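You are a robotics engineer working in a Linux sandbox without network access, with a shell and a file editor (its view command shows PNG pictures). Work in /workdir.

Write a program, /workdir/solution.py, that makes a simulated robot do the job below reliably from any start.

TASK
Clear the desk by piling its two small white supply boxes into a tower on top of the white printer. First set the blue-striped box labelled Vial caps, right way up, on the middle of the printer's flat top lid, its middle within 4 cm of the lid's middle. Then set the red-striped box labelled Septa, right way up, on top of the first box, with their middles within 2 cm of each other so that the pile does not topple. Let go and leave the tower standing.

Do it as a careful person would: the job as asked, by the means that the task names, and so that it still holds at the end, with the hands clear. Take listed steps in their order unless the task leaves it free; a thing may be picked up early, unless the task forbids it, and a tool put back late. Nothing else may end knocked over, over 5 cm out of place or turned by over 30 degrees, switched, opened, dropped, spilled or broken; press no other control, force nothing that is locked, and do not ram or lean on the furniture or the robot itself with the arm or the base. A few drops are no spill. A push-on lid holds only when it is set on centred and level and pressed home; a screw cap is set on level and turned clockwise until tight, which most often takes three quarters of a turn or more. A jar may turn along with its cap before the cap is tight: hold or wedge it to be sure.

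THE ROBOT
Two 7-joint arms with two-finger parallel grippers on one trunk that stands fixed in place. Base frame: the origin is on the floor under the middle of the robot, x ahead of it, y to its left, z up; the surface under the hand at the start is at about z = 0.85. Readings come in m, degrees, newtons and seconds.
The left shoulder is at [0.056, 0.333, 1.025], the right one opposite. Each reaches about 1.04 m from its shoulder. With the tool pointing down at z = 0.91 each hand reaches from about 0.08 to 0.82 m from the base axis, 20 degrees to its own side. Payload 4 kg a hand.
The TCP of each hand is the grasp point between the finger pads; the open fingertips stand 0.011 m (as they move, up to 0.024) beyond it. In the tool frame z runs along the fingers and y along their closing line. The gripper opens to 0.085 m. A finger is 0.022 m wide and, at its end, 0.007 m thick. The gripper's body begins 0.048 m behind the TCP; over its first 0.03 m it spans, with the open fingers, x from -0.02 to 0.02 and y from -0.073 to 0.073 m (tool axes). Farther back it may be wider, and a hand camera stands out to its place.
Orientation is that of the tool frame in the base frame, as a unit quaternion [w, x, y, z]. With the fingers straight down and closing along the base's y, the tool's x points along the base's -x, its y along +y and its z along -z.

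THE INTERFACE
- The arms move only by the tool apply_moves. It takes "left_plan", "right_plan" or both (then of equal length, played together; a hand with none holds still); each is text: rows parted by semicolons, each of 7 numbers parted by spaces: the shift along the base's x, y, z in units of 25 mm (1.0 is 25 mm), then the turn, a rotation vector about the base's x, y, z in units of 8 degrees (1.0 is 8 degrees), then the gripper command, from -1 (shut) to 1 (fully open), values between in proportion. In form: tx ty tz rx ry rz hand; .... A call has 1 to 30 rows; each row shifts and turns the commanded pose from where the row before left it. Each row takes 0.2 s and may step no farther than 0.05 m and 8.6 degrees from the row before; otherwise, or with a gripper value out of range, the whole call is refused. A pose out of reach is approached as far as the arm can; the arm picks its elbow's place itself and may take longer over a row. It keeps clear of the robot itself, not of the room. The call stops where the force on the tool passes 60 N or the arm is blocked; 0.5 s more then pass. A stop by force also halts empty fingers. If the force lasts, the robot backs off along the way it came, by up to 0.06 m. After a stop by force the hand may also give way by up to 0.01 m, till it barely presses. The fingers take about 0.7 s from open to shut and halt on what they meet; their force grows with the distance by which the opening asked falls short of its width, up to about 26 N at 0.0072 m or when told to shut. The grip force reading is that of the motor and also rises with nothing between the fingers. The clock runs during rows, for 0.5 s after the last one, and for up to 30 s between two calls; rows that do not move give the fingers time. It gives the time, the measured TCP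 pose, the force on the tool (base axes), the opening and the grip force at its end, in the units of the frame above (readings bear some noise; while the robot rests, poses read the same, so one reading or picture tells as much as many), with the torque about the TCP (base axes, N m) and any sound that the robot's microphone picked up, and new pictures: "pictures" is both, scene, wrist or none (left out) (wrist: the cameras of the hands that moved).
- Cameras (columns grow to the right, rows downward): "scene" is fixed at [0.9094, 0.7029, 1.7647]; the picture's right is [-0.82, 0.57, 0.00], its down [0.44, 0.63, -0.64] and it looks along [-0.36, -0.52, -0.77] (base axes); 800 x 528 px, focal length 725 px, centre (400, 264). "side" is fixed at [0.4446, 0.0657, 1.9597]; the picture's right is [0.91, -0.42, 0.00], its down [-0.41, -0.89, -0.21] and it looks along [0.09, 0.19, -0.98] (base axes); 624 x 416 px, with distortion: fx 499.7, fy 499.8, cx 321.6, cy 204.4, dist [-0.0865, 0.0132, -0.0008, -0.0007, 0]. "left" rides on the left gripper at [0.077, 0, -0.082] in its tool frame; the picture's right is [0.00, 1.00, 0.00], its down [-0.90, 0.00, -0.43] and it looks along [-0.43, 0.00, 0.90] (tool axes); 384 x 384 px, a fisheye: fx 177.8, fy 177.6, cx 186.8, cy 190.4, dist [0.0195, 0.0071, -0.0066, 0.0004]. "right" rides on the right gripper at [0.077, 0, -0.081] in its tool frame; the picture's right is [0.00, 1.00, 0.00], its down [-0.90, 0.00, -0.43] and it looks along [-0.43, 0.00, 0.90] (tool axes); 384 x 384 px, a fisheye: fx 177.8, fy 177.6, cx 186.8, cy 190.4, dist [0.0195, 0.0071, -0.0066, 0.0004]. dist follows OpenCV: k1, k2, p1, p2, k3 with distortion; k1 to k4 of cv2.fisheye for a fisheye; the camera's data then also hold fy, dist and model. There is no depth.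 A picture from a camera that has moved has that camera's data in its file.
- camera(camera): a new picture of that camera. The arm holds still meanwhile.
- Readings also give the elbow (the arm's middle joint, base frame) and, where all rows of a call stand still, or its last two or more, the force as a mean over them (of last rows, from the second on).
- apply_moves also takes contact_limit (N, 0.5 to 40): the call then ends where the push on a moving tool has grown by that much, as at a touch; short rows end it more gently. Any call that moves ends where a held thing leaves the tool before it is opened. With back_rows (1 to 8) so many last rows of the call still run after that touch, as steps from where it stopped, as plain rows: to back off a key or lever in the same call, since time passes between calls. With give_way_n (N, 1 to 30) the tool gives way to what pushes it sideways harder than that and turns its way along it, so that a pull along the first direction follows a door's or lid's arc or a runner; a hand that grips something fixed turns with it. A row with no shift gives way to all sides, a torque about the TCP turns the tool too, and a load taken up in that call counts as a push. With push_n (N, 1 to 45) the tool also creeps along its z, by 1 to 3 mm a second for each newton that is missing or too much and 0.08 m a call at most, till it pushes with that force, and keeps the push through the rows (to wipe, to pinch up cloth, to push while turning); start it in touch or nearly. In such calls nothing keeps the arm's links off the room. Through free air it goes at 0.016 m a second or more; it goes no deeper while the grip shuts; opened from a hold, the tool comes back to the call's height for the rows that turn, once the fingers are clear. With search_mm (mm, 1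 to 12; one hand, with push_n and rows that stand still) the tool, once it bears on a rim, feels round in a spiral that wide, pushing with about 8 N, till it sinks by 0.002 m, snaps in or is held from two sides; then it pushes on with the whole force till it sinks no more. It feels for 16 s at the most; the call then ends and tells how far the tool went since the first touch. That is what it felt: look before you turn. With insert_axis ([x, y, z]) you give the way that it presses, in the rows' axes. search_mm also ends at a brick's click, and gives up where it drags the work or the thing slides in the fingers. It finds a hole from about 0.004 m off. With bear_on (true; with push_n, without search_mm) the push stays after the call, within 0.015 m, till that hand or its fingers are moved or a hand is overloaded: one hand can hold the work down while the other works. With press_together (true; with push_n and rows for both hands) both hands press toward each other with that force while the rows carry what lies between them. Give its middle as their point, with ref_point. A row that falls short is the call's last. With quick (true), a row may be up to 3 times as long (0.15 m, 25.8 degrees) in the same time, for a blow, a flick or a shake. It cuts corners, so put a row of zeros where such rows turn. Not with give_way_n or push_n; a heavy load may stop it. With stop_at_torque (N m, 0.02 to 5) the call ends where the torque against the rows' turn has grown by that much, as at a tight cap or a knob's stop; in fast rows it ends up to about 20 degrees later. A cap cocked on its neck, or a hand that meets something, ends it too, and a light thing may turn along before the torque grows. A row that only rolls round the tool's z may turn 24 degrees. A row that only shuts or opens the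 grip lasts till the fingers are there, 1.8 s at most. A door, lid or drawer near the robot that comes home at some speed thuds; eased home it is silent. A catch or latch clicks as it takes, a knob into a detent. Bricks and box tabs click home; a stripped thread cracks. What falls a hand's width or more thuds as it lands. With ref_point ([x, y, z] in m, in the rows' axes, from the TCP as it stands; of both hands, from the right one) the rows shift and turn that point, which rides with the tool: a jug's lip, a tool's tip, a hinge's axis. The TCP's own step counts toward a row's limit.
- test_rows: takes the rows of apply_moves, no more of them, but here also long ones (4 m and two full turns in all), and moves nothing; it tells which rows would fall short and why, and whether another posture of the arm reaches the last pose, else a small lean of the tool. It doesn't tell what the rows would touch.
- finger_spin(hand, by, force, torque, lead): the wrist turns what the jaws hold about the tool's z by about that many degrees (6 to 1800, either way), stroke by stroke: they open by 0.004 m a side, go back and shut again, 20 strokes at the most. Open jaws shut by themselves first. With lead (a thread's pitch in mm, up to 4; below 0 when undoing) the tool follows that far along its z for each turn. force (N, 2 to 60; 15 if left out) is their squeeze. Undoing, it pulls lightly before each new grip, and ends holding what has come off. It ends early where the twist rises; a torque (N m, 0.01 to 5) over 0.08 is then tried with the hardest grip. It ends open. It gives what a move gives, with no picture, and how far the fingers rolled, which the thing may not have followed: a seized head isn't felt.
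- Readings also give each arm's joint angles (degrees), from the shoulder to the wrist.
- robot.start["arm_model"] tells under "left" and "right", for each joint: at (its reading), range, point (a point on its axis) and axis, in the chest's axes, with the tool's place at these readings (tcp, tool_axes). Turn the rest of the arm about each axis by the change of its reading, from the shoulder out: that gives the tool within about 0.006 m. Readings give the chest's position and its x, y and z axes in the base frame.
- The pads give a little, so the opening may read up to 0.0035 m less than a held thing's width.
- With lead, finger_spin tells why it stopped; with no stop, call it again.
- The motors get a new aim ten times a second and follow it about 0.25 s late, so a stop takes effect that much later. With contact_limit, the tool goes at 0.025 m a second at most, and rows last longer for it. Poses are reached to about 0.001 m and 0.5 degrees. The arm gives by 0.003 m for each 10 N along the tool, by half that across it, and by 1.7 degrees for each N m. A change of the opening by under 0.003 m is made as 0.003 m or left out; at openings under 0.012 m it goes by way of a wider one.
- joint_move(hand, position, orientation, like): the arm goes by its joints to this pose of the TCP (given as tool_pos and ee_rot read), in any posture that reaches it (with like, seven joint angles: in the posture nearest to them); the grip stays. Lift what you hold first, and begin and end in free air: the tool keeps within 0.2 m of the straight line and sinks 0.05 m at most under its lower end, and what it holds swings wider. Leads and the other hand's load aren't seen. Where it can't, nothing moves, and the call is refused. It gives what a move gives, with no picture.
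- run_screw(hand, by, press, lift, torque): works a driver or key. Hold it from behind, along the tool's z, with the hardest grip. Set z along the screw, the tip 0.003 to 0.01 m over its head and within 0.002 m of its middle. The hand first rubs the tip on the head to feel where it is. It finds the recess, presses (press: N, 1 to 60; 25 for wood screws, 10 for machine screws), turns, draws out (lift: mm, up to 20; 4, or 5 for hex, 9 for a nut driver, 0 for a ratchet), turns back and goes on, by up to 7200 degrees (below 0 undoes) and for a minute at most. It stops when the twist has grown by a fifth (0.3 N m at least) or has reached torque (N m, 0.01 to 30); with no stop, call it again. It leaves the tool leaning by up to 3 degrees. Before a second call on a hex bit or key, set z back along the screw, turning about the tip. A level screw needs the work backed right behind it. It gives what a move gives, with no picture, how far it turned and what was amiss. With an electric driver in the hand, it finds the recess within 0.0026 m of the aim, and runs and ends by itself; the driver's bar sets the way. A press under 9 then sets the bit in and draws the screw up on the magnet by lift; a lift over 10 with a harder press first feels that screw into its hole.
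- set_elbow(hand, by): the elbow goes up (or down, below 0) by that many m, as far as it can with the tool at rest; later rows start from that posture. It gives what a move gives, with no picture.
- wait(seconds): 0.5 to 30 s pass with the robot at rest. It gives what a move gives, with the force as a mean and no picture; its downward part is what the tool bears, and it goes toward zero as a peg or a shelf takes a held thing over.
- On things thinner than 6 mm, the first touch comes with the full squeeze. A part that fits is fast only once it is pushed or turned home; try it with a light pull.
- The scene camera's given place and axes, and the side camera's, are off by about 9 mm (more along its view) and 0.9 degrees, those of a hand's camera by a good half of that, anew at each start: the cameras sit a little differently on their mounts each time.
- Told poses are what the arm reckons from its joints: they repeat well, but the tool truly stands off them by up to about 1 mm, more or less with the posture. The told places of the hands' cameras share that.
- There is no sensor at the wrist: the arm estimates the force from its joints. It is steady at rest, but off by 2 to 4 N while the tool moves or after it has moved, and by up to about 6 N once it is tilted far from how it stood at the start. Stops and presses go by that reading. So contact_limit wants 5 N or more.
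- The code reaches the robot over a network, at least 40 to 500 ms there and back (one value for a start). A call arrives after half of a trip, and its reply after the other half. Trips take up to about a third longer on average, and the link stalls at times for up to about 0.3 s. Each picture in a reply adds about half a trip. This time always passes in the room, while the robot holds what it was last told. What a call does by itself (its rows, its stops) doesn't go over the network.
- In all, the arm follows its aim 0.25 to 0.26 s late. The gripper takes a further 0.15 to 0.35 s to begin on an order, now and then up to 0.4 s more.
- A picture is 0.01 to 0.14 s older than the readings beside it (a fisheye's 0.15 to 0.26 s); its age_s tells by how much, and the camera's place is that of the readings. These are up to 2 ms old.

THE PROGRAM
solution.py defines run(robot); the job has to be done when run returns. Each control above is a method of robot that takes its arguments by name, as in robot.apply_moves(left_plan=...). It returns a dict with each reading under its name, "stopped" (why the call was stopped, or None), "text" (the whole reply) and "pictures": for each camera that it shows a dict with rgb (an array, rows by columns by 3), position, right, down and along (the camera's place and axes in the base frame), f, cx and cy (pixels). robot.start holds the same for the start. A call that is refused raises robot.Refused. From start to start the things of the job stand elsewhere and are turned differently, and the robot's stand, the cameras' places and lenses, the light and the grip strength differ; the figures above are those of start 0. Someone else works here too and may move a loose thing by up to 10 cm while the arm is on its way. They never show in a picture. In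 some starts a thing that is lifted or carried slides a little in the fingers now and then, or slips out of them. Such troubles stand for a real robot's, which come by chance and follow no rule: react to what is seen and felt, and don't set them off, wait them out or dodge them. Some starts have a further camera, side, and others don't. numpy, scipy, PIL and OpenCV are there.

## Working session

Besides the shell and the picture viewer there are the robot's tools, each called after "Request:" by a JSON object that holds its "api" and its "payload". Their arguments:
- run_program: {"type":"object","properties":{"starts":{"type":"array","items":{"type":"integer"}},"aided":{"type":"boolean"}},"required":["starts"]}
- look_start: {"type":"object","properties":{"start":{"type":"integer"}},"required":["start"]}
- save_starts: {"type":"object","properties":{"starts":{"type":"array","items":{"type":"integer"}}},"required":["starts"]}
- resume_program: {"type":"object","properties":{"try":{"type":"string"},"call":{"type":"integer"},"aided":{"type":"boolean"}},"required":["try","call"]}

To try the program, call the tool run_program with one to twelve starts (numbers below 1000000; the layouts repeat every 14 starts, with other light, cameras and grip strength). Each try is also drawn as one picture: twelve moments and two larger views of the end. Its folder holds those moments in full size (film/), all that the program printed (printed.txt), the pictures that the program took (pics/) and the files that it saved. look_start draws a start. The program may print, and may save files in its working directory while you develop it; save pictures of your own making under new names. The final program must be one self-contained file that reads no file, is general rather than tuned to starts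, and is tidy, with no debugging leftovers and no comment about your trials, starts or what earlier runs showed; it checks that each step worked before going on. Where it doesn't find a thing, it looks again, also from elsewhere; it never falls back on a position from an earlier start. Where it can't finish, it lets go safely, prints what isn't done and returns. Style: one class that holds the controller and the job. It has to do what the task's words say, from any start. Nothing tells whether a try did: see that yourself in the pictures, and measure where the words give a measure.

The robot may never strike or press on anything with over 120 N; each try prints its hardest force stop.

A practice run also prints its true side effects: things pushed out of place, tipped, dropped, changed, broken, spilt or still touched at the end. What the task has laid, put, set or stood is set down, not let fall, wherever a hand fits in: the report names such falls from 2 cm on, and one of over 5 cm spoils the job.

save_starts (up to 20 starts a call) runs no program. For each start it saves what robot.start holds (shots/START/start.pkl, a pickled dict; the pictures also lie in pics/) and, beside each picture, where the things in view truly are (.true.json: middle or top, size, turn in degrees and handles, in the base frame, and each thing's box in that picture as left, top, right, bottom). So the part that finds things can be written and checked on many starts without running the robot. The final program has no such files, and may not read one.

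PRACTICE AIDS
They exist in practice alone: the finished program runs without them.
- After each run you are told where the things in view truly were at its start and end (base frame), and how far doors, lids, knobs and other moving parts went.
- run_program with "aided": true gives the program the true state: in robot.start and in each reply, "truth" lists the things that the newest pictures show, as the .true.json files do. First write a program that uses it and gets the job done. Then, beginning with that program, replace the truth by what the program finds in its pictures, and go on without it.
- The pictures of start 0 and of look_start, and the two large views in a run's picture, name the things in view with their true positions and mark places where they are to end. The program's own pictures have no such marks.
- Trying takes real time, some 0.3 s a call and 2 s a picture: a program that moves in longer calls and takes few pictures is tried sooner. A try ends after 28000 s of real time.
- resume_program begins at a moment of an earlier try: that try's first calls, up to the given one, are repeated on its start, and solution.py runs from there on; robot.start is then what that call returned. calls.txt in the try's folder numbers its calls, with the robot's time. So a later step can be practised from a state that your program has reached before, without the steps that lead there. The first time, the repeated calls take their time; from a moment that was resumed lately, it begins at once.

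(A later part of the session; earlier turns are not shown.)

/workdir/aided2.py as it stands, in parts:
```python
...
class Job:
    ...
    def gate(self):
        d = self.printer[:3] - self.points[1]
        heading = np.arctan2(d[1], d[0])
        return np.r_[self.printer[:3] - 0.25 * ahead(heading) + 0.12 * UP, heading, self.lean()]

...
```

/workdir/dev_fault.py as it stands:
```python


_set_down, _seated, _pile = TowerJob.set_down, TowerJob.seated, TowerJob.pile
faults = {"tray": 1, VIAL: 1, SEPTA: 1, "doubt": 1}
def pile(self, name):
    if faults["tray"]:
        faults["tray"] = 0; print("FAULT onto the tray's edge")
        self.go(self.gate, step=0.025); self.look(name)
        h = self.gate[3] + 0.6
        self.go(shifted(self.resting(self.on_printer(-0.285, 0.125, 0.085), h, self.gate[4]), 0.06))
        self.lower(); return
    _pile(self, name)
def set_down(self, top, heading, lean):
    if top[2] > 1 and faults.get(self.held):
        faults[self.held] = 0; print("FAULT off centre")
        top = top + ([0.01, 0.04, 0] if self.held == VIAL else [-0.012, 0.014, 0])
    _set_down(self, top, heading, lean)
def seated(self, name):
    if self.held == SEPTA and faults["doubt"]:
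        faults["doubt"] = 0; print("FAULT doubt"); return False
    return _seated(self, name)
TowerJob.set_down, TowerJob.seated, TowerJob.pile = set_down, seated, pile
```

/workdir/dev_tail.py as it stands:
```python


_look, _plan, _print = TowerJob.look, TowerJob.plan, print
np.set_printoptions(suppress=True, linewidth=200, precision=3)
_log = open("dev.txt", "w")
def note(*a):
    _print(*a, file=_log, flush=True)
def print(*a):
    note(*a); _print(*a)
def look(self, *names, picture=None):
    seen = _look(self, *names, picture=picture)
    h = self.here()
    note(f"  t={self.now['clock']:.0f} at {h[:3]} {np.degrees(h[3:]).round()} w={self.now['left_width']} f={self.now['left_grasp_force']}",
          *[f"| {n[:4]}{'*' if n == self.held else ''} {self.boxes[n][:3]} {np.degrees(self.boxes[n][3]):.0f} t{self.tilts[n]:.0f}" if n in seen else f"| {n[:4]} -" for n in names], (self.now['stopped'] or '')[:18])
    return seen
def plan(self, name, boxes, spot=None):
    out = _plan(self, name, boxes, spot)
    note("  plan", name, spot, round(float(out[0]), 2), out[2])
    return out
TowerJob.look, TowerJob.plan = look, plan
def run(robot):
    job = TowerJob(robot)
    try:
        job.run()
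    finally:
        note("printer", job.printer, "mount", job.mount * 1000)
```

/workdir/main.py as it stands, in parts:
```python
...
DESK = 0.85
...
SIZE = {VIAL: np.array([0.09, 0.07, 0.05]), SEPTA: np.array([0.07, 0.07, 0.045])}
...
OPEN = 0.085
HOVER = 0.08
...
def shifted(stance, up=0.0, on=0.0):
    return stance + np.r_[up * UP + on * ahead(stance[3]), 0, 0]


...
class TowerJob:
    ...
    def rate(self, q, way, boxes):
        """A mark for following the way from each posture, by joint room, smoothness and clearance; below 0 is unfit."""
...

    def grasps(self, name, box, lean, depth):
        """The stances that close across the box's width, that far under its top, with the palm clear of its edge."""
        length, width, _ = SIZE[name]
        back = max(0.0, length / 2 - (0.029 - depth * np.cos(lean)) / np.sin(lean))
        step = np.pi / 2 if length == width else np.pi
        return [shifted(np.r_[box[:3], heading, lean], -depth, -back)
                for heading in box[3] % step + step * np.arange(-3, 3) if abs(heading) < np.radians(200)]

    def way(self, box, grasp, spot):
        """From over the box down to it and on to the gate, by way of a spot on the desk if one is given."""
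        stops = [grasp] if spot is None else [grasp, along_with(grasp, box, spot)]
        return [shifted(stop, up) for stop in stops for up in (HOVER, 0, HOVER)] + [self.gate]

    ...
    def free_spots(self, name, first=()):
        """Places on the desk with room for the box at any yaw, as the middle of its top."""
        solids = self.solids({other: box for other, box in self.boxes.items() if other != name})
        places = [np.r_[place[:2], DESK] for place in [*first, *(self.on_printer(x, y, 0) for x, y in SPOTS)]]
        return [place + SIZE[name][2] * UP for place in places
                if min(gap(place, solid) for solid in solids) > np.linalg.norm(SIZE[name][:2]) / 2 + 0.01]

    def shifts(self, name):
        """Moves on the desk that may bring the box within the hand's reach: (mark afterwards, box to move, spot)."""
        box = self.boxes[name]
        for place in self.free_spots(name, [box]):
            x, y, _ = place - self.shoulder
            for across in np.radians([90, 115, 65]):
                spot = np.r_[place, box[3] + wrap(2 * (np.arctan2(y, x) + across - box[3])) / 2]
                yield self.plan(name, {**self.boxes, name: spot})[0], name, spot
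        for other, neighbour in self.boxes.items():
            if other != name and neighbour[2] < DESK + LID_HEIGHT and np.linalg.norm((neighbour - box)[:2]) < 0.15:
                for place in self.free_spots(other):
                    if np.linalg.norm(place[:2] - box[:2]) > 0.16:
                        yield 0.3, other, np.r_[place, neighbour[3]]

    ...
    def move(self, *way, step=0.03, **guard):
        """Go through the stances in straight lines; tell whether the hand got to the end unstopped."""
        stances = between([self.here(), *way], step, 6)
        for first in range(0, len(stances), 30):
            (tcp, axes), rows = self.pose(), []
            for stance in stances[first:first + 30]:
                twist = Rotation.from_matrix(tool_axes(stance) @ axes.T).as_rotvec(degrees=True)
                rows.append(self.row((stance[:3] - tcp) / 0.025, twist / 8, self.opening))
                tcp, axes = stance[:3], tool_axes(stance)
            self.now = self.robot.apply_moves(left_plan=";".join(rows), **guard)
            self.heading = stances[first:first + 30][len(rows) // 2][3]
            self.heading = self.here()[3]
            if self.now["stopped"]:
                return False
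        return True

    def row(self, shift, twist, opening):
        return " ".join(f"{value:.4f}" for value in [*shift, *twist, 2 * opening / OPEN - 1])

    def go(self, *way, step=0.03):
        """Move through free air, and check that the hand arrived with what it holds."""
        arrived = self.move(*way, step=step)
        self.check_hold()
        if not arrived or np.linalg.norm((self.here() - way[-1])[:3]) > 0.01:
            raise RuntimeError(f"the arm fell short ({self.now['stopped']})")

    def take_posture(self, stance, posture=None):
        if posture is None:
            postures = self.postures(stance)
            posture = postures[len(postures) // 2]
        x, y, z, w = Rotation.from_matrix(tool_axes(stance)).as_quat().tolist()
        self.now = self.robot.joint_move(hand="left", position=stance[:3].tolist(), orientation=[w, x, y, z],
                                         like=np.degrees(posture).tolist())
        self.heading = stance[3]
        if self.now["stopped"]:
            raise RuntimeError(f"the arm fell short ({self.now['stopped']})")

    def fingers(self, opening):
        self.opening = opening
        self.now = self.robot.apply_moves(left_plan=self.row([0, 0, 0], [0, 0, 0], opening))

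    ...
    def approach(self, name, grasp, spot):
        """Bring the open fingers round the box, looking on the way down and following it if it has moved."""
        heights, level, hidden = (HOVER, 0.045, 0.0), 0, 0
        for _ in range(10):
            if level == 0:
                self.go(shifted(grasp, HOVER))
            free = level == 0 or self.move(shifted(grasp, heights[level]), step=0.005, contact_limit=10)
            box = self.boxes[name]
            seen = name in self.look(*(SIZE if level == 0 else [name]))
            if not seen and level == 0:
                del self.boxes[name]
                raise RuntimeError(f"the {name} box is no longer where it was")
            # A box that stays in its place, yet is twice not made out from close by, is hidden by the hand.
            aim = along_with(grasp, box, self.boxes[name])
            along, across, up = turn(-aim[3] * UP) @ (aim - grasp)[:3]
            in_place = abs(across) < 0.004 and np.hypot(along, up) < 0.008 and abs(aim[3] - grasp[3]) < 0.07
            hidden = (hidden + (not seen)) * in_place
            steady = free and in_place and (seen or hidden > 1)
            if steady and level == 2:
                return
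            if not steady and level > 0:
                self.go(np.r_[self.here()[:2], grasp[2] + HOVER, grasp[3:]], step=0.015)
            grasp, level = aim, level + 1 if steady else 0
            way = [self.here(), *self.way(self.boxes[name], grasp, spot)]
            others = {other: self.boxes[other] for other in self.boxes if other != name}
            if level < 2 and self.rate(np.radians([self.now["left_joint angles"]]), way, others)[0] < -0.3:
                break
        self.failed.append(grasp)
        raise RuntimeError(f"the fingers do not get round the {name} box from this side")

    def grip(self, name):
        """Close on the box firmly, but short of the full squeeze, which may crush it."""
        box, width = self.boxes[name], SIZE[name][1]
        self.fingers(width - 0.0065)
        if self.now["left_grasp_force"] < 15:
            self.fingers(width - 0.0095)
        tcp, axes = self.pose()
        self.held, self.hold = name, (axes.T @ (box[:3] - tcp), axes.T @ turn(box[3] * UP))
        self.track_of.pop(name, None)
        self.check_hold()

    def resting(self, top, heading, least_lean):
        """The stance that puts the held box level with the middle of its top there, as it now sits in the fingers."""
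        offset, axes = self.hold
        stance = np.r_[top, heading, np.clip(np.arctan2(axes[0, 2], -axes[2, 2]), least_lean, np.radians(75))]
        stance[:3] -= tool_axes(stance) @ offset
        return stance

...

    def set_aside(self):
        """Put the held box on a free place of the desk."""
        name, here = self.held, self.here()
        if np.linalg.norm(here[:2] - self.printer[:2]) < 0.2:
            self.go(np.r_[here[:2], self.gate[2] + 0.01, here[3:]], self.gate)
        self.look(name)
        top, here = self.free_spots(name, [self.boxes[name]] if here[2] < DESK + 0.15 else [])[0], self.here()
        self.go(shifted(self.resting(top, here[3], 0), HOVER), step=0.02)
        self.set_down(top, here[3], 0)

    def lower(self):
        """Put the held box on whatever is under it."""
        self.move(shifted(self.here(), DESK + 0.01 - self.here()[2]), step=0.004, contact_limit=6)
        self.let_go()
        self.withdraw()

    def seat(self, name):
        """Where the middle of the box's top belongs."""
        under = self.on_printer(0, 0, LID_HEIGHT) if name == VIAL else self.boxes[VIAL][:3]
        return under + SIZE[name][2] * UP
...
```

```bash
cd /workdir && cat runs/009_start5/dev.txt; echo; cat runs/009_start2/dev.txt
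```

```text
  t=0 at [0.389 0.38  1.188] [-180.   -0.] w=0.0853 f=0.0 | Vial [0.477 0.345 0.9  ] -144 t3 | Sept [0.423 0.197 0.895] -179 t2 
  t=12 at [0.35 0.37 1.15] [ 0. 10.] w=0.0853 f=0.0 | Vial [0.483 0.344 0.9  ] -144 t2 | Sept [0.429 0.196 0.895] -179 t0 
  plan Vial caps None 0.02 [0.467 0.332 0.884 0.627 0.75 ]
  plan Vial caps None 1.24 [0.483 0.324 0.884 1.598 0.75 ]
  plan Vial caps [ 0.483  0.344  0.9   -1.544] 1.32 [0.483 0.344 0.884 0.627 0.3  ]
Taking the Vial caps box to a handier place on the desk.
  t=24 at [0.483 0.344 0.965] [36. 17.] w=0.0853 f=0.1 | Vial [0.483 0.343 0.9  ] -145 t0 | Sept - 
  t=28 at [0.483 0.343 0.929] [35. 17.] w=0.0853 f=0.1 | Vial - 
  t=31 at [0.483 0.343 0.963] [36. 17.] w=0.0853 f=0.1 | Vial - | Sept - 
Setback: the Vial caps box is no longer where it was.
  t=36 at [0.483 0.344 1.044] [36. 17.] w=0.0853 f=0.0 | Vial [0.504 0.281 0.9  ] -146 t1 | Sept [0.422 0.186 0.88 ] 177 t6 
  plan Vial caps None 0.53 [0.488 0.27  0.884 0.594 0.75 ]
Taking the Vial caps box to the printer.
  t=43 at [0.488 0.27  0.964] [34. 43.] w=0.0853 f=0.1 | Vial [0.504 0.28  0.899] -145 t1 | Sept - 
  t=46 at [0.487 0.27  0.928] [35. 43.] w=0.0853 f=0.0 | Vial [0.504 0.281 0.9  ] -146 t1 
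  t=49 at [0.488 0.27  0.883] [34. 43.] w=0.0853 f=0.0 | Vial [0.504 0.281 0.899] -146 t0 
FAULT onto the tray's edge
  t=55 at [0.655 0.284 1.148] [-5. 43.] w=0.0684 f=19.5 | Vial* [0.676 0.282 1.161] 176 t1 
  t=66 at [0.596 0.378 0.984] [30. 43.] w=0.0847 f=0.0 | Vial [0.609 0.402 0.911] -155 t23 | Sept - 
  plan Vial caps None -0.12 [0.591 0.393 0.895 0.441 0.75 ]
  plan Vial caps None 1.26 [0.474 0.294 0.884 1.524 0.75 ]
  plan Vial caps [ 0.475  0.313  0.9   -1.617] 1.43 [0.609 0.402 0.906 0.441 0.2  ]
Taking the Vial caps box to a handier place on the desk.
  t=74 at [0.608 0.401 0.985] [26. 11.] w=0.0847 f=0.1 | Vial [0.608 0.401 0.911] -155 t22 | Sept - 
  t=78 at [0.609 0.402 0.95 ] [25. 12.] w=0.0847 f=0.0 | Vial [0.608 0.401 0.91 ] -155 t23 
  t=81 at [0.608 0.402 0.904] [25. 11.] w=0.0847 f=0.1 | Vial [0.608 0.401 0.91 ] -155 t23 
Setback: the Vial caps box is no longer in the fingers.
  t=87 at [0.609 0.402 1.034] [25. 12.] w=0.0847 f=0.0 | Vial [0.608 0.404 0.905] -159 t25 | Sept - 
  plan Vial caps None -0.85 [0.59  0.397 0.889 0.372 0.75 ]
  plan Vial caps None 1.26 [0.474 0.294 0.884 1.524 0.75 ]
  plan Vial caps [ 0.475  0.313  0.9   -1.617] 0.7 [0.608 0.404 0.9   0.372 0.2  ]
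Taking the Vial caps box to a handier place on the desk.
  t=99 at [0.608 0.404 0.98 ] [21. 12.] w=0.0847 f=0.1 | Vial [0.608 0.404 0.908] -159 t25 | Sept - 
  t=103 at [0.609 0.404 0.949] [22. 11.] w=0.0847 f=0.1 | Vial [0.608 0.404 0.906] -159 t24 
  t=106 at [0.608 0.404 0.9  ] [22. 11.] w=0.0847 f=0.1 | Vial [0.608 0.405 0.908] -159 t24 
  t=109 at [0.608 0.404 0.979] [22. 11.] w=0.0739 f=37.7 | Vial* [0.607 0.403 0.985] -158 t26 
  t=114 at [0.482 0.314 0.93 ] [88. 14.] w=0.0739 f=38.0 | Vial* [0.483 0.313 0.936] -92 t26 
  t=118 at [0.482 0.314 0.902] [87. 14.] w=0.0737 f=37.2 | Vial* [0.483 0.313 0.907] -92 t26 stopped in row 13 
  t=120 at [0.482 0.314 0.901] [87. 14.] w=0.0737 f=36.6 | Vial* [0.483 0.314 0.906] -92 t26 stopped in row 4 (
  t=121 at [0.482 0.313 0.901] [87. 14.] w=0.0737 f=36.8 | Vial* [0.483 0.313 0.906] -92 t26 stopped in row 3 (
  t=124 at [0.482 0.314 0.981] [87. 14.] w=0.0853 f=0.1 | Vial [0.485 0.313 0.893] -94 t5 | Sept - 
  plan Vial caps None 1.16 [0.484 0.294 0.877 1.502 0.75 ]
Taking the Vial caps box to the printer.
  t=140 at [0.484 0.293 0.958] [86. 43.] w=0.0853 f=0.0 | Vial [0.488 0.315 0.896] -94 t10 | Sept - 
  t=143 at [0.487 0.296 0.924] [86. 43.] w=0.0853 f=0.2 | Vial [0.485 0.315 0.896] -94 t7 
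  t=146 at [0.484 0.296 0.879] [87. 43.] w=0.0853 f=0.2 | Vial [0.485 0.315 0.897] -94 t4 
  t=154 at [0.655 0.284 1.148] [-5. 43.] w=0.0653 f=19.8 | Vial* [0.678 0.281 1.16 ] 176 t6 
FAULT off centre
  t=158 at [0.886 0.305 1.101] [-5. 43.] w=0.0653 f=20.2 | Vial* [0.908 0.303 1.113] 176 t7 
  t=164 at [0.888 0.306 1.062] [-5. 44.] w=0.0653 f=20.3 | Vial* [0.91  0.303 1.075] 175 t6 stopped in row 20 
  t=169 at [0.755 0.275 1.209] [-5. 43.] w=0.0853 f=0.2 | Vial [0.915 0.303 1.068] 174 t4 | Sept - 
  plan Vial caps None 0.83 [ 0.895  0.305  1.052 -0.096  0.75 ]
Taking the Vial caps box to the printer.
  t=179 at [0.895 0.305 1.131] [-6. 43.] w=0.0853 f=0.2 | Vial [0.908 0.299 1.076] 175 t11 | Sept - 
  t=182 at [0.889 0.301 1.141] [-5. 43.] w=0.0853 f=0.0 | Vial [0.908 0.3   1.076] 175 t11 | Sept - 
  t=187 at [0.889 0.302 1.104] [-5. 43.] w=0.0853 f=0.1 | Vial [0.908 0.301 1.075] 175 t8 
  t=190 at [0.887 0.302 1.06 ] [-5. 43.] w=0.0853 f=0.2 | Vial [0.908 0.303 1.076] 175 t5 
  t=197 at [0.656 0.283 1.149] [-5. 43.] w=0.0655 f=19.0 | Vial* [0.678 0.281 1.163] 176 t6 
  t=201 at [0.878 0.266 1.1  ] [-5. 43.] w=0.0655 f=19.2 | Vial* [0.9   0.263 1.114] 176 t6 
  t=207 at [0.877 0.267 1.06 ] [-5. 43.] w=0.0655 f=18.9 | Vial* [0.899 0.264 1.074] 176 t7 stopped in row 23 
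  t=212 at [0.755 0.275 1.208] [-5. 43.] w=0.0847 f=0.1 | Vial [0.906 0.264 1.064] 176 t4 | Sept - 
  plan Septa None -0.47 [ 0.423  0.195  0.864 -1.617  0.75 ]
  plan Septa None 1.27 [ 0.426  0.195  0.879 -1.96   0.75 ]
  plan Septa [0.422 0.186 0.895 4.323] 1.09 [ 0.422  0.186  0.875 -0.047  0.2  ]
Taking the Septa box to a handier place on the desk.
  t=224 at [0.421 0.185 0.956] [-3. 11.] w=0.0847 f=0.1 | Vial - | Sept [0.428 0.196 0.895] -180 t0 
  t=226 at [0.427 0.197 0.97 ] [ 0. 11.] w=0.0847 f=0.1 | Vial - | Sept [0.428 0.196 0.895] -180 t2 
  t=230 at [0.428 0.195 0.934] [ 0. 12.] w=0.0847 f=0.0 | Sept [0.428 0.196 0.895] -180 t1 
  t=233 at [0.428 0.196 0.89 ] [ 0. 11.] w=0.0847 f=0.1 | Sept [0.428 0.196 0.895] -180 t0 
  t=237 at [0.428 0.196 0.97 ] [ 0. 11.] w=0.0687 f=20.9 | Sept* [0.427 0.195 0.973] -180 t1 
  t=241 at [0.421 0.187 0.928] [68. 12.] w=0.0687 f=21.0 | Sept* [0.422 0.185 0.927] -112 t1 
  t=246 at [0.422 0.188 0.895] [68. 11.] w=0.0687 f=20.6 | Sept* [0.422 0.186 0.894] -112 t1 stopped in row 16 
  t=250 at [0.422 0.188 0.975] [68. 11.] w=0.0853 f=0.0 | Vial - | Sept [0.423 0.188 0.895] -112 t1 
  plan Septa None 1.28 [ 0.426  0.196  0.879 -1.952  0.75 ]
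Taking the Septa box to the printer.
  t=264 at [0.425 0.197 0.959] [-112.   43.] w=0.0853 f=0.0 | Vial - | Sept [0.421 0.188 0.896] -112 t1 
  t=268 at [0.425 0.198 0.925] [-112.   43.] w=0.0853 f=0.1 | Sept [0.422 0.188 0.896] -112 t2 
  t=270 at [0.425 0.197 0.88 ] [-112.   43.] w=0.0853 f=0.0 | Sept [0.421 0.188 0.896] -112 t1 
Setback: the Septa box is no longer in the fingers.
  t=276 at [0.48  0.217 1.004] [-86.  43.] w=0.0853 f=0.1 | Vial - | Sept [0.452 0.201 0.896] -95 t3 
  plan Septa None 1.25 [ 0.453  0.211  0.88  -1.66   0.75 ]
Taking the Septa box to the printer.
  t=288 at [0.452 0.211 0.961] [-95.  43.] w=0.0853 f=0.0 | Vial - | Sept [0.452 0.202 0.896] -95 t4 
  t=292 at [0.452 0.211 0.924] [-95.  43.] w=0.0853 f=0.2 | Sept [0.452 0.201 0.896] -95 t2 
  t=295 at [0.452 0.212 0.879] [-95.  43.] w=0.0853 f=0.1 | Sept [0.451 0.201 0.896] -95 t1 
  t=302 at [0.656 0.284 1.148] [-5. 43.] w=0.0687 f=19.1 | Vial [0.913 0.262 1.067] 176 t2 | Sept* [0.666 0.282 1.161] -5 t1 
  t=305 at [0.74  0.278 1.149] [-5. 43.] w=0.0687 f=19.9 | Vial [0.906 0.264 1.07 ] 176 t3 | Sept* [0.75  0.276 1.163] -5 t0 
FAULT doubt
Setback: the Vial caps box is no longer on the middle of the lid.
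  t=307 at [0.655 0.283 1.149] [-5. 43.] w=0.0687 f=19.7 | Sept* [0.665 0.281 1.162] -5 t0 
Setback: the arm fell short (None).
  t=320 at [0.467 0.316 1.01 ] [-5. 42.] w=0.0853 f=0.1 | Vial - | Sept [0.473 0.314 0.896] -5 t3 
  plan Septa None 1.18 [0.472 0.305 0.88  1.48  0.75 ]
Taking the Septa box to the printer.
  t=330 at [0.472 0.304 0.959] [85. 44.] w=0.0853 f=0.1 | Vial - | Sept [0.473 0.315 0.895] -5 t3 
  t=334 at [0.472 0.305 0.924] [85. 43.] w=0.0853 f=0.1 | Sept [0.473 0.315 0.895] -5 t2 
  t=336 at [0.472 0.304 0.879] [85. 43.] w=0.0853 f=0.1 | Sept [0.473 0.315 0.895] -5 t2 
  t=344 at [0.655 0.283 1.147] [-5. 43.] w=0.0687 f=19.3 | Vial [0.91  0.261 1.068] 175 t2 | Sept* [0.666 0.281 1.162] -95 t2 
  t=347 at [0.739 0.279 1.147] [-4. 43.] w=0.0687 f=19.6 | Vial [0.906 0.263 1.07 ] 176 t3 | Sept* [0.75  0.276 1.162] -94 t3 
FAULT off centre
  t=350 at [0.883 0.278 1.136] [-5. 43.] w=0.0687 f=19.7 | Sept* [0.895 0.276 1.15 ] -94 t3 
  t=355 at [0.882 0.28  1.107] [-5. 43.] w=0.0687 f=20.0 | Sept* [0.894 0.278 1.122] -95 t2 stopped in row 13 
  t=356 at [0.882 0.28  1.107] [-5. 43.] w=0.0687 f=19.7 | Sept* [0.894 0.277 1.122] -95 t3 stopped in row 5 (
  t=358 at [0.882 0.279 1.107] [-5. 43.] w=0.0687 f=19.7 | Sept* [0.894 0.277 1.122] -95 t2 stopped in row 5 (
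  t=363 at [0.755 0.275 1.207] [-5. 43.] w=0.0847 f=0.0 | Vial - | Sept [0.895 0.279 1.121] -95 t0 
  plan Septa None 0.62 [ 0.885  0.28   1.105 -0.091  0.75 ]
Taking the Septa box to the printer.
  t=376 at [0.885 0.28  1.185] [-5. 43.] w=0.0847 f=0.0 | Vial - | Sept [0.893 0.276 1.126] -95 t2 
  t=381 at [0.884 0.277 1.155] [-5. 43.] w=0.0847 f=0.1 | Sept [0.893 0.277 1.124] -95 t3 
  t=384 at [0.883 0.277 1.107] [-5. 43.] w=0.0847 f=0.2 | Sept [0.893 0.277 1.123] -95 t2 
  t=390 at [0.655 0.282 1.149] [-4. 43.] w=0.0687 f=20.5 | Vial [0.911 0.264 1.068] 176 t2 | Sept* [0.666 0.281 1.163] -94 t3 
  t=394 at [0.74  0.278 1.149] [-5. 43.] w=0.0687 f=20.7 | Vial [0.907 0.264 1.069] 176 t3 | Sept* [0.751 0.276 1.163] -95 t4 
  t=396 at [0.896 0.266 1.135] [-5. 43.] w=0.0687 f=20.4 | Sept* [0.906 0.264 1.15 ] -95 t4 
  t=401 at [0.896 0.265 1.108] [-4. 43.] w=0.0687 f=20.6 | Sept* [0.907 0.263 1.122] -94 t3 stopped in row 12 
  t=403 at [0.896 0.265 1.108] [-4. 43.] w=0.0687 f=20.8 | Sept* [0.907 0.263 1.122] -94 t3 stopped in row 5 (
  t=404 at [0.896 0.264 1.108] [-4. 43.] w=0.0687 f=20.3 | Sept* [0.907 0.263 1.122] -94 t3 stopped in row 5 (
  t=410 at [0.755 0.274 1.208] [-5. 43.] w=0.0853 f=0.1 | Vial - | Sept [0.906 0.263 1.125] -94 t0 
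The tower stands on the printer.
printer [0.9   0.263 0.85  0.   ] mount [-2.157  4.556 -4.943 -6.471  3.11   8.14 ]

  t=0 at [0.253 0.384 1.239] [-180.    0.] w=0.0853 f=0.0 | Vial [0.304 0.586 0.9  ] 58 t2 | Sept [0.329 0.281 0.895] 158 t3 
  t=13 at [0.35 0.37 1.15] [ 0. 10.] w=0.0853 f=0.0 | Vial [0.299 0.589 0.9  ] 59 t2 | Sept [0.325 0.283 0.895] 158 t1 
  plan Vial caps None 0.6 [ 0.308  0.604  0.884 -2.109  0.611]
Taking the Vial caps box to the printer.
  t=26 at [0.308 0.603 0.963] [-121.   35.] w=0.0853 f=0.1 | Vial [0.3   0.591 0.901] 58 t1 | Sept [0.323 0.285 0.895] 158 t0 
  t=28 at [0.309 0.606 0.93 ] [-123.   35.] w=0.0853 f=0.0 | Vial - 
  t=32 at [0.309 0.606 0.964] [-122.   35.] w=0.0853 f=0.0 | Vial - | Sept [0.325 0.283 0.895] 158 t0 
Setback: the Vial caps box is no longer where it was.
  t=36 at [0.309 0.606 1.045] [-122.   35.] w=0.0853 f=0.0 | Vial [0.306 0.672 0.9  ] 61 t2 | Sept [0.324 0.283 0.895] 159 t1 
  plan Vial caps None 0.06 [ 0.315  0.687  0.884 -2.08   0.611]
  plan Vial caps None 1.58 [0.32  0.661 0.884 2.505 0.611]
  plan Vial caps [0.306 0.672 0.9   2.505] 1.08 [0.306 0.672 0.884 1.061 0.3  ]
Taking the Vial caps box to a handier place on the desk.
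  t=47 at [0.306 0.671 0.963] [60. 17.] w=0.0853 f=0.0 | Vial [0.304 0.672 0.901] 61 t0 | Sept - 
  t=50 at [0.305 0.671 0.93 ] [61. 17.] w=0.0853 f=0.1 | Vial [0.305 0.671 0.901] 61 t0 
  t=52 at [0.304 0.671 0.884] [61. 17.] w=0.0853 f=0.1 | Vial [0.304 0.671 0.901] 61 t0 
  t=56 at [0.304 0.672 0.965] [61. 17.] w=0.0689 f=15.5 | Vial* [0.303 0.673 0.979] 61 t2 
  t=61 at [0.306 0.673 0.92 ] [144.  19.] w=0.0689 f=16.3 | Vial* [0.306 0.673 0.935] 144 t0 
  t=66 at [0.306 0.671 0.886] [143.  19.] w=0.0689 f=15.8 | Vial* [0.305 0.672 0.901] 144 t1 stopped in row 16 
  t=69 at [0.307 0.671 0.967] [144.  19.] w=0.0853 f=0.1 | Vial [0.305 0.673 0.901] 143 t0 | Sept - 
  plan Vial caps None 1.58 [0.319 0.662 0.885 2.504 0.611]
Taking the Vial caps box to the printer.
  t=84 at [0.318 0.662 0.966] [144.  35.] w=0.0853 f=0.1 | Vial [0.305 0.671 0.901] 144 t1 | Sept - 
  t=87 at [0.319 0.661 0.93 ] [143.  35.] w=0.0853 f=0.1 | Vial [0.305 0.672 0.899] 143 t1 
  t=90 at [0.319 0.661 0.883] [143.  35.] w=0.0848 f=0.1 | Vial [0.305 0.672 0.9  ] 143 t0 
FAULT onto the tray's edge
  t=99 at [0.554 0.355 1.148] [ 2. 35.] w=0.0689 f=15.9 | Vial* [0.572 0.356 1.163] 3 t1 
  t=110 at [0.499 0.477 0.983] [37. 36.] w=0.0853 f=0.1 | Vial [0.506 0.5   0.91 ] 33 t23 | Sept - 
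  plan Vial caps None -0.23 [0.492 0.491 0.894 0.581 0.611]
  plan Vial caps None 1.37 [0.378 0.397 0.884 1.824 0.611]
  plan Vial caps [0.373 0.414 0.9   1.824] 1.19 [ 0.506  0.5    0.905 -2.561  0.2  ]
Taking the Vial caps box to a handier place on the desk.
  t=123 at [0.507 0.501 0.985] [-147.   12.] w=0.0853 f=0.0 | Vial [0.506 0.5   0.91 ] 33 t23 | Sept - 
  t=126 at [0.506 0.5   0.95 ] [-147.   12.] w=0.0853 f=0.1 | Vial [0.507 0.499 0.91 ] 33 t23 
  t=129 at [0.507 0.499 0.906] [-147.   11.] w=0.0853 f=0.1 | Vial [0.507 0.5   0.911] 33 t23 
  t=132 at [0.507 0.499 0.986] [-147.   11.] w=0.0764 f=21.5 | Vial* [0.508 0.5   0.99 ] 33 t24 
  t=136 at [0.381 0.415 0.932] [-76.  12.] w=0.0764 f=22.0 | Vial* [0.38  0.416 0.936] 104 t24 
  t=140 at [0.38  0.414 0.906] [-76.  12.] w=0.0764 f=21.9 | Vial* [0.38  0.415 0.91 ] 104 t24 stopped in row 11 
  t=142 at [0.38  0.415 0.906] [-76.  12.] w=0.0764 f=22.3 | Vial* [0.38  0.416 0.91 ] 104 t24 stopped in row 3 (
  t=143 at [0.38  0.415 0.906] [-76.  12.] w=0.0764 f=22.0 | Vial* [0.38  0.416 0.91 ] 104 t24 stopped in row 3 (
  t=146 at [0.38  0.415 0.986] [-76.  12.] w=0.0853 f=0.0 | Vial [0.385 0.417 0.9  ] 106 t1 | Sept [0.325 0.283 0.896] 158 t1 
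  plan Vial caps None 1.35 [0.389 0.401 0.884 1.852 0.611]
Taking the Vial caps box to the printer.
  t=156 at [0.39  0.4   0.964] [106.  35.] w=0.0853 f=0.0 | Vial [0.384 0.418 0.9  ] 106 t1 | Sept - 
  t=160 at [0.39  0.401 0.929] [106.  35.] w=0.0853 f=0.0 | Vial [0.384 0.417 0.899] 106 t1 
  t=163 at [0.39  0.401 0.883] [106.  35.] w=0.0853 f=0.0 | Vial [0.384 0.418 0.899] 106 t0 
  t=172 at [0.554 0.354 1.148] [ 2. 35.] w=0.0689 f=20.0 | Vial* [0.571 0.355 1.162] 2 t1 
FAULT off centre
  t=175 at [0.792 0.402 1.098] [ 2. 35.] w=0.0689 f=20.3 | Vial* [0.809 0.404 1.112] 2 t1 
  t=181 at [0.791 0.403 1.062] [ 3. 35.] w=0.0689 f=14.3 | Vial* [0.807 0.404 1.076] 3 t0 stopped in row 19 
  t=186 at [0.654 0.358 1.208] [ 3. 35.] w=0.0853 f=0.0 | Vial [0.808 0.405 1.076] 3 t1 | Sept - 
  plan Vial caps None 1.58 [0.791 0.404 1.06  0.05  0.611]
Taking the Vial caps box to the printer.
  t=195 at [0.792 0.405 1.14 ] [ 3. 35.] w=0.0853 f=0.1 | Vial [0.808 0.403 1.078] 3 t0 | Sept - 
  t=199 at [0.79  0.403 1.107] [ 3. 35.] w=0.0853 f=0.0 | Vial [0.807 0.405 1.077] 3 t1 
  t=203 at [0.791 0.403 1.061] [ 3. 35.] w=0.0853 f=0.0 | Vial [0.807 0.404 1.077] 3 t0 
  t=210 at [0.553 0.353 1.147] [ 3. 35.] w=0.0689 f=16.0 | Vial* [0.57  0.354 1.162] 3 t0 
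  t=214 at [0.782 0.362 1.099] [ 2. 36.] w=0.0689 f=16.3 | Vial* [0.799 0.363 1.113] 3 t0 
  t=219 at [0.781 0.363 1.062] [ 2. 36.] w=0.0689 f=16.2 | Vial* [0.798 0.364 1.077] 3 t1 stopped in row 18 
  t=225 at [0.653 0.357 1.208] [ 3. 35.] w=0.0853 f=0.0 | Vial [0.799 0.364 1.076] 2 t0 | Sept - 
  plan Septa None 1.17 [ 0.328  0.29   0.88  -1.952  0.611]
Taking the Septa box to the printer.
  t=236 at [0.328 0.289 0.959] [-112.   35.] w=0.0853 f=0.1 | Vial - | Sept [0.325 0.283 0.895] 158 t2 
  t=241 at [0.328 0.289 0.923] [-112.   35.] w=0.0853 f=0.1 | Sept [0.325 0.283 0.894] 158 t1 
  t=244 at [0.328 0.29  0.878] [-112.   35.] w=0.0853 f=0.1 | Sept [0.326 0.283 0.894] 158 t3 
  t=252 at [0.554 0.354 1.147] [ 3. 35.] w=0.0689 f=16.0 | Vial [0.799 0.365 1.076] 3 t0 | Sept* [0.561 0.354 1.162] -87 t2 
  t=256 at [0.641 0.357 1.15 ] [ 3. 36.] w=0.0689 f=16.0 | Vial [0.799 0.365 1.076] 3 t1 | Sept* [0.649 0.358 1.165] -87 t2 
FAULT doubt
Setback: the Vial caps box is no longer on the middle of the lid.
  t=259 at [0.553 0.353 1.147] [ 3. 35.] w=0.0689 f=15.8 | Sept* [0.561 0.353 1.161] -87 t2 
Setback: the arm fell short (None).
  t=270 at [0.367 0.414 1.035] [ 3. 35.] w=0.0853 f=0.1 | Vial - | Sept [0.375 0.413 0.895] -82 t3 
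  plan Septa None 1.14 [ 0.374  0.42   0.879 -1.437  0.611]
Taking the Septa box to the printer.
  t=285 at [0.375 0.419 0.959] [-82.  35.] w=0.0853 f=0.0 | Vial - | Sept [0.375 0.412 0.895] -82 t4 
  t=289 at [0.374 0.42  0.923] [-82.  35.] w=0.0853 f=0.1 | Sept [0.375 0.412 0.894] -83 t2 
  t=292 at [0.374 0.419 0.879] [-82.  35.] w=0.0853 f=0.0 | Sept [0.374 0.412 0.894] -82 t1 
  t=299 at [0.554 0.353 1.149] [ 2. 35.] w=0.0689 f=17.7 | Vial [0.801 0.364 1.076] 3 t2 | Sept* [0.562 0.354 1.162] 3 t2 
  t=303 at [0.642 0.357 1.149] [ 3. 37.] w=0.0689 f=18.3 | Vial [0.799 0.364 1.079] 3 t1 | Sept* [0.648 0.358 1.163] 3 t2 
FAULT off centre
  t=305 at [0.781 0.378 1.145] [ 3. 37.] w=0.0689 f=17.4 | Sept* [0.788 0.379 1.158] 3 t1 
  t=311 at [0.779 0.377 1.108] [ 2. 37.] w=0.0689 f=17.5 | Sept* [0.786 0.378 1.122] 3 t2 stopped in row 19 
  t=316 at [0.654 0.357 1.207] [ 3. 35.] w=0.0848 f=0.0 | Vial - | Sept [0.787 0.378 1.122] 3 t1 
  plan Septa None 1.19 [0.78  0.378 1.106 0.047 0.611]
Taking the Septa box to the printer.
  t=326 at [0.779 0.378 1.186] [ 3. 35.] w=0.0848 f=0.0 | Vial - | Sept [0.787 0.378 1.123] 3 t3 
  t=332 at [0.781 0.378 1.151] [ 3. 35.] w=0.0848 f=0.0 | Sept [0.787 0.378 1.122] 3 t3 
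  t=335 at [0.78  0.378 1.106] [ 3. 35.] w=0.0848 f=0.0 | Sept [0.787 0.378 1.121] 3 t2 
  t=342 at [0.554 0.354 1.149] [ 3. 35.] w=0.0689 f=20.1 | Vial [0.8   0.365 1.075] 3 t1 | Sept* [0.562 0.355 1.163] 3 t2 
  t=345 at [0.641 0.356 1.148] [ 3. 37.] w=0.0689 f=19.6 | Vial [0.799 0.365 1.077] 3 t0 | Sept* [0.648 0.357 1.163] 3 t0 
  t=348 at [0.791 0.364 1.142] [ 2. 37.] w=0.0689 f=19.5 | Sept* [0.798 0.365 1.156] 3 t0 
  t=354 at [0.791 0.364 1.107] [ 2. 37.] w=0.0689 f=13.8 | Sept* [0.799 0.365 1.122] 3 t0 stopped in row 20 
  t=358 at [0.652 0.357 1.208] [ 3. 35.] w=0.0853 f=0.0 | Vial - | Sept [0.8   0.365 1.122] 3 t0 
The tower stands on the printer.
printer [0.798 0.364 0.85  0.   ] mount [ 2.33  -4.011 -8.29  -2.259  1.276 -8.657]
```

```bash
cd /workdir && python - <<'EOF'
import re
s = open('main.py').read()
old = s[s.index('    def set_aside(self):'):s.index('    def lower(self):')]
new = '''    def set_aside(self):
        """Put the held box on the free place of the desk that the arm gets to best."""
        name, here = self.held, self.here()
        if np.linalg.norm(here[:2] - self.printer[:2]) < 0.2:
            self.go(np.r_[here[:2], self.gate[2] + 0.01, here[3:]], self.gate)
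        self.look(name)
        here, best = self.here(), (-0.2, None, None)
        for top in self.free_spots(name, [self.boxes[name]] if here[2] < DESK + 0.15 else []):
            for heading in here[3] + np.radians([0, -45, 45, -90, 90]):
                rest = self.resting(top, heading, 0)
                best = max(best, (self.rate_from_here([shifted(rest, HOVER), rest], name), top, heading),
                           key=lambda choice: choice[0])
        _, top, heading = best
        if top is None:
            raise RuntimeError(f"the arm gets to no free place for the {name} box")
        self.go(shifted(self.resting(top, heading, 0), HOVER), step=0.02)
        self.set_down(top, heading, 0)

'''
s = s.replace(old, new)
s = s.replace('''            way = [self.here(), *self.way(self.boxes[name], grasp, spot)]
            others = {other: self.boxes[other] for other in self.boxes if other != name}
            if level < 2 and self.rate(np.radians([self.now["left_joint angles"]]), way, others)[0] < -0.3:
                break
''', '''            if level < 2 and self.rate_from_here(self.way(self.boxes[name], grasp, spot), name) < -0.3:
                break
''')
s = s.replace('''    def grasps(self, name, box, lean, depth):''', '''    def rate_from_here(self, way, name):
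        """The mark for going on along the way from the present posture, with that box in or bound for the hand."""
        others = {other: box for other, box in self.boxes.items() if other != name}
        return self.rate(np.radians([self.now["left_joint angles"]]), [self.here(), *way], others)[0]

    def grasps(self, name, box, lean, depth):''')
s = s.replace('''            self.heading = stances[first:first + 30][len(rows) // 2][3]
            self.heading = self.here()[3]
''', '''            self.heading = stance[3]
''')
s = s.replace('''        box, width = self.boxes[name], SIZE[name][1]
        self.fingers(width - 0.0065)
        if self.now["left_grasp_force"] < 15:
            self.fingers(width - 0.0095)
''', '''        box = self.boxes[name]
        for squeeze in np.arange(-0.0055 if self.tilts[name] > 12 else 0.0065, 0.01, 0.003):
            self.fingers(SIZE[name][1] - squeeze)
            if self.now["left_grasp_force"] > 15:
                break
''')
open('main.py','w').write(s)
EOF
cat main.py dev_tail.py dev_fault.py > solution.py; python -c "import ast;ast.parse(open('solution.py').read())"; awk 'length>120' main.py; ls runs/009_start5 runs/009_start5/pics | head -30
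```

```text
        self.now = self.robot.apply_moves(right_plan=";".join([self.row(shift / count / 0.025, [0, 0, 0], OPEN)] * count))
runs/009_start5:
calls.txt
dev.txt
film
film.png
pics
printed.txt
solution.py

runs/009_start5/pics:
000_left.json
000_left.png
000_right.json
000_right.png
000_scene.json
000_scene.png
000_side.json
000_side.png
004_left.json
004_left.png
006_left.json
006_left.png
008_left.json
008_left.png
012_left.json
012_left.png
015_left.json
015_left.png
018_left.json
018_left.png
```

```bash
cd /workdir && python - <<'EOF'
s = open('main.py').read()
s = s.replace('''        self.now = self.robot.apply_moves(right_plan=";".join([self.row(shift / count / 0.025, [0, 0, 0], OPEN)] * count))
''', '''        rows = [self.row(shift / count / 0.025, [0, 0, 0], OPEN)] * count
        self.now = self.robot.apply_moves(right_plan=";".join(rows))
''')
open('main.py','w').write(s)
EOF
cat main.py dev_tail.py dev_fault.py > solution.py
```

```text
(no output)
```

Request:
{"api": "run_program", "payload": {"starts": [5,2,21]}}

```text
start 5: the program ran to its end; ended at 406 s after 221 calls; force stops 0; side effects: none; picture: runs/010_start5/film.png
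truly, at the start (base frame, m): vial cap box middle [0.482, 0.344, 0.875], turned -145.0 degrees; printer top top [0.905, 0.262, 1.028], turned -90.0 degrees; septa box middle [0.427, 0.197, 0.872], turned -180.0 degrees; tablet jar cap middle [0.71, -0.07, 0.917], turned -85.0 degrees; tablet jar middle [0.71, -0.07, 0.886], turned -85.0 degrees; printer test key middle [0.84, 0.119, 1.03], slid to -0.0 (shut 0.0, open 0.002); computer mouse middle [0.625, 0.537, 0.872], turned -85.0 degrees; printer power switch middle [0.779, 0.119, 0.914], turned to 36.0 degrees (shut 0.0, open 36.0); mouse mat middle [0.645, 0.52, 0.851], turned -92.0 degrees
truly, at the end (base frame, m): vial cap box middle [0.897, 0.261, 1.053], turned 175.0 degrees; printer top top [0.905, 0.262, 1.028], turned -90.0 degrees; septa box middle [0.897, 0.262, 1.1], turned -95.0 degrees; printer test key middle [0.84, 0.119, 1.03], slid to -0.0 (shut 0.0, open 0.002); printer lid middle [0.89, 0.262, 1.014], turned to -0.0 degrees (shut 0.0, open 100.0); paper stack middle [0.76, 0.262, 0.861], turned -90.0 degrees; printer power switch middle [0.779, 0.119, 0.914], turned to 35.9 degrees (shut 0.0, open 36.0); printer middle [0.798, 0.262, 0.939], turned -90.0 degrees; computer mouse middle [0.625, 0.537, 0.872], turned -85.0 degrees; headspace vial middle [0.67, -0.338, 0.892], turned -90.0 degrees; mouse mat middle [0.645, 0.52, 0.851], turned -92.0 degrees; crimp vial cap middle [0.67, -0.434, 0.926], turned -90.0 degrees; counting dish middle [0.655, -0.25, 0.859], turned -90.0 degrees; headspace vial middle [0.67, -0.386, 0.892], turned -90.0 degrees
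truly, parts that move: printer test key slides from 0 (shut) to 2 (open) mm: -0 at the start, -0 to -0 on the way, -0 at the end; printer power switch turns from 0 (shut) to 36 (open) degrees: 36 at the start, 35.9 to 36 on the way, 35.9 at the end; printer lid turns from 0 (shut) to 100 (open) degrees: -0 at the start, -0 to -0 on the way, -0 at the end; keyboard print key slides from 0 (shut) to 2 (open) mm: -0 at the start, -0 to -0 on the way, -0 at the end; keyboard stop key slides from 0 (shut) to 2 (open) mm: -0 at the start, -0 to -0 on the way, -0 at the end; keyboard run key slides from 0 (shut) to 2 (open) mm: -0 at the start, -0 to -0 on the way, -0 at the end
Taking the Vial caps box to a handier place on the desk.
Taking the Vial caps box to the printer.
FAULT onto the tray's edge
Taking the Vial caps box to the printer.
Setback: the Vial caps box is no longer in the fingers.
Taking the Vial caps box to a handier place on the desk.
Setback: the Vial caps box is no longer in the fingers.
Taking the Vial caps box to the printer.
FAULT off centre
Taking the Vial caps box to the printer.
Taking the Septa box to the printer.
Setback: the Septa box is no longer in the fingers.
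Taking the Septa box to the printer.
Setback: the Septa box is no longer in the fingers.
Taking the Septa box to the printer.
FAULT doubt
Setback: the Vial caps box is no longer on the middle of the lid.
Taking the Septa box to the printer.
FAULT off centre
Taking the Septa box to the printer.
The tower stands on the printer.

start 2: the program ran to its end; ended at 304 s after 169 calls; force stops 0; side effects: none; picture: runs/010_start2/film.png
truly, at the start (base frame, m): vial cap box middle [0.299, 0.588, 0.875], turned 58.0 degrees; printer top top [0.805, 0.362, 1.028], turned -90.0 degrees; septa box middle [0.326, 0.283, 0.872], turned 158.0 degrees; tablet jar cap middle [0.61, 0.03, 0.917], turned -85.0 degrees; tablet jar middle [0.61, 0.03, 0.886], turned -85.0 degrees; bottle-top dispenser piston middle [0.77, -0.09, 1.143], slid to -0.0 (shut 0.0, open 0.02); counting dish middle [0.555, -0.15, 0.859], turned -90.0 degrees; printer test key middle [0.74, 0.219, 1.03], slid to -0.0 (shut 0.0, open 0.002); printer power switch middle [0.679, 0.219, 0.914], turned to 36.0 degrees (shut 0.0, open 36.0)
truly, at the end (base frame, m): vial cap box middle [0.8, 0.364, 1.053], turned -177.0 degrees; printer top top [0.805, 0.362, 1.028], turned -90.0 degrees; septa box middle [0.803, 0.364, 1.1], turned 92.0 degrees; printer test key middle [0.74, 0.219, 1.03], slid to -0.0 (shut 0.0, open 0.002); crimp vial cap middle [0.57, -0.334, 0.926], turned -90.0 degrees; printer lid middle [0.79, 0.362, 1.014], turned to -0.0 degrees (shut 0.0, open 100.0); headspace vial middle [0.57, -0.238, 0.892], turned -90.0 degrees; headspace vial middle [0.57, -0.286, 0.892], turned -90.0 degrees; printer power switch middle [0.679, 0.219, 0.914], turned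 to 35.9 degrees (shut 0.0, open 36.0); crimp vial middle [0.57, -0.334, 0.89], turned -90.0 degrees; paper stack middle [0.66, 0.362, 0.861], turned -90.0 degrees; headspace rack middle [0.57, -0.31, 0.867], turned -90.0 degrees; counting dish middle [0.555, -0.15, 0.859], turned -90.0 degrees; printer middle [0.698, 0.362, 0.939], turned -90.0 degrees; bottle-top dispenser piston middle [0.77, -0.09, 1.143], slid to -0.0 (shut 0.0, open 0.02); centrifuge tube middle [0.57, -0.506, 0.911], turned -90.0 degrees
truly, parts that move: bottle-top dispenser piston slides from 0 (shut) to 20 (open) mm: -0 at the start, -0 to -0 on the way, -0 at the end; printer test key slides from 0 (shut) to 2 (open) mm: -0 at the start, -0 to -0 on the way, -0 at the end; printer power switch turns from 0 (shut) to 36 (open) degrees: 36 at the start, 35.9 to 36 on the way, 35.9 at the end; printer lid turns from 0 (shut) to 100 (open) degrees: -0 at the start, -0 to -0 on the way, -0 at the end; keyboard print key slides from 0 (shut) to 2 (open) mm: -0 at the start, -0 to -0 on the way, -0 at the end; keyboard stop key slides from 0 (shut) to 2 (open) mm: -0 at the start, -0 to -0 on the way, -0 at the end; keyboard run key slides from 0 (shut) to 2 (open) mm: -0 at the start, -0 to -0 on the way, -0 at the end
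Taking the Vial caps box to the printer.
FAULT onto the tray's edge
Taking the Vial caps box to a handier place on the desk.
Taking the Vial caps box to the printer.
FAULT off centre
Taking the Vial caps box to the printer.
Taking the Septa box to the printer.
FAULT doubt
Setback: the Vial caps box is no longer on the middle of the lid.
Taking the Septa box to the printer.
FAULT off centre
Taking the Septa box to the printer.
The tower stands on the printer.

start 21: the program ran to its end; ended at 391 s after 199 calls; force stops 0; side effects: none; picture: runs/010_start21/film.png
truly, at the start (base frame, m): vial cap box middle [0.441, 0.461, 0.875], turned 171.0 degrees; printer top top [0.905, 0.262, 1.028], turned -90.0 degrees; septa box middle [0.386, 0.177, 0.872], turned -140.0 degrees; tablet jar cap middle [0.71, -0.07, 0.917], turned -85.0 degrees; tablet jar middle [0.71, -0.07, 0.886], turned -85.0 degrees; computer mouse middle [0.625, 0.537, 0.872], turned -85.0 degrees; printer test key middle [0.84, 0.119, 1.03], slid to -0.0 (shut 0.0, open 0.002); mouse mat middle [0.645, 0.52, 0.851], turned -92.0 degrees; printer power switch middle [0.779, 0.119, 0.914], turned to 36.0 degrees (shut 0.0, open 36.0)
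truly, at the end (base frame, m): vial cap box middle [0.894, 0.261, 1.053], turned -5.0 degrees; printer top top [0.905, 0.262, 1.028], turned -90.0 degrees; septa box middle [0.894, 0.262, 1.1], turned -5.0 degrees; printer test key middle [0.84, 0.119, 1.03], slid to -0.0 (shut 0.0, open 0.002); printer lid middle [0.89, 0.262, 1.014], turned to -0.0 degrees (shut 0.0, open 100.0); paper stack middle [0.76, 0.262, 0.861], turned -90.0 degrees; printer power switch middle [0.779, 0.119, 0.914], turned to 35.9 degrees (shut 0.0, open 36.0); printer middle [0.798, 0.262, 0.939], turned -90.0 degrees; computer mouse middle [0.625, 0.537, 0.872], turned -85.0 degrees; headspace vial middle [0.67, -0.338, 0.892], turned -90.0 degrees; mouse mat middle [0.645, 0.52, 0.851], turned -92.0 degrees; crimp vial cap middle [0.67, -0.434, 0.926], turned -90.0 degrees; counting dish middle [0.655, -0.25, 0.859], turned -90.0 degrees; headspace vial middle [0.67, -0.386, 0.892], turned -90.0 degrees
truly, parts that move: printer test key slides from 0 (shut) to 2 (open) mm: -0 at the start, -0 to -0 on the way, -0 at the end; printer power switch turns from 0 (shut) to 36 (open) degrees: 36 at the start, 35.9 to 36 on the way, 35.9 at the end; printer lid turns from 0 (shut) to 100 (open) degrees: -0 at the start, -0 to -0 on the way, -0 at the end; keyboard print key slides from 0 (shut) to 2 (open) mm: -0 at the start, -0 to -0 on the way, -0 at the end; keyboard stop key slides from 0 (shut) to 2 (open) mm: -0 at the start, -0 to -0 on the way, -0 at the end; keyboard run key slides from 0 (shut) to 2 (open) mm: -0 at the start, -0 to -0 on the way, -0 at the end
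Taking the Vial caps box to a handier place on the desk.
Taking the Vial caps box to the printer.
FAULT onto the tray's edge
Taking the Vial caps box to a handier place on the desk.
Setback: the Vial caps box is no longer in the fingers.
Taking the Vial caps box to a handier place on the desk.
Taking the Vial caps box to the printer.
FAULT off centre
Taking the Vial caps box to the printer.
Taking the Septa box to the printer.
FAULT doubt
Setback: the Vial caps box is no longer on the middle of the lid.
Taking the Septa box to the printer.
FAULT off centre
Taking the Septa box to the printer.
The tower stands on the printer.
```

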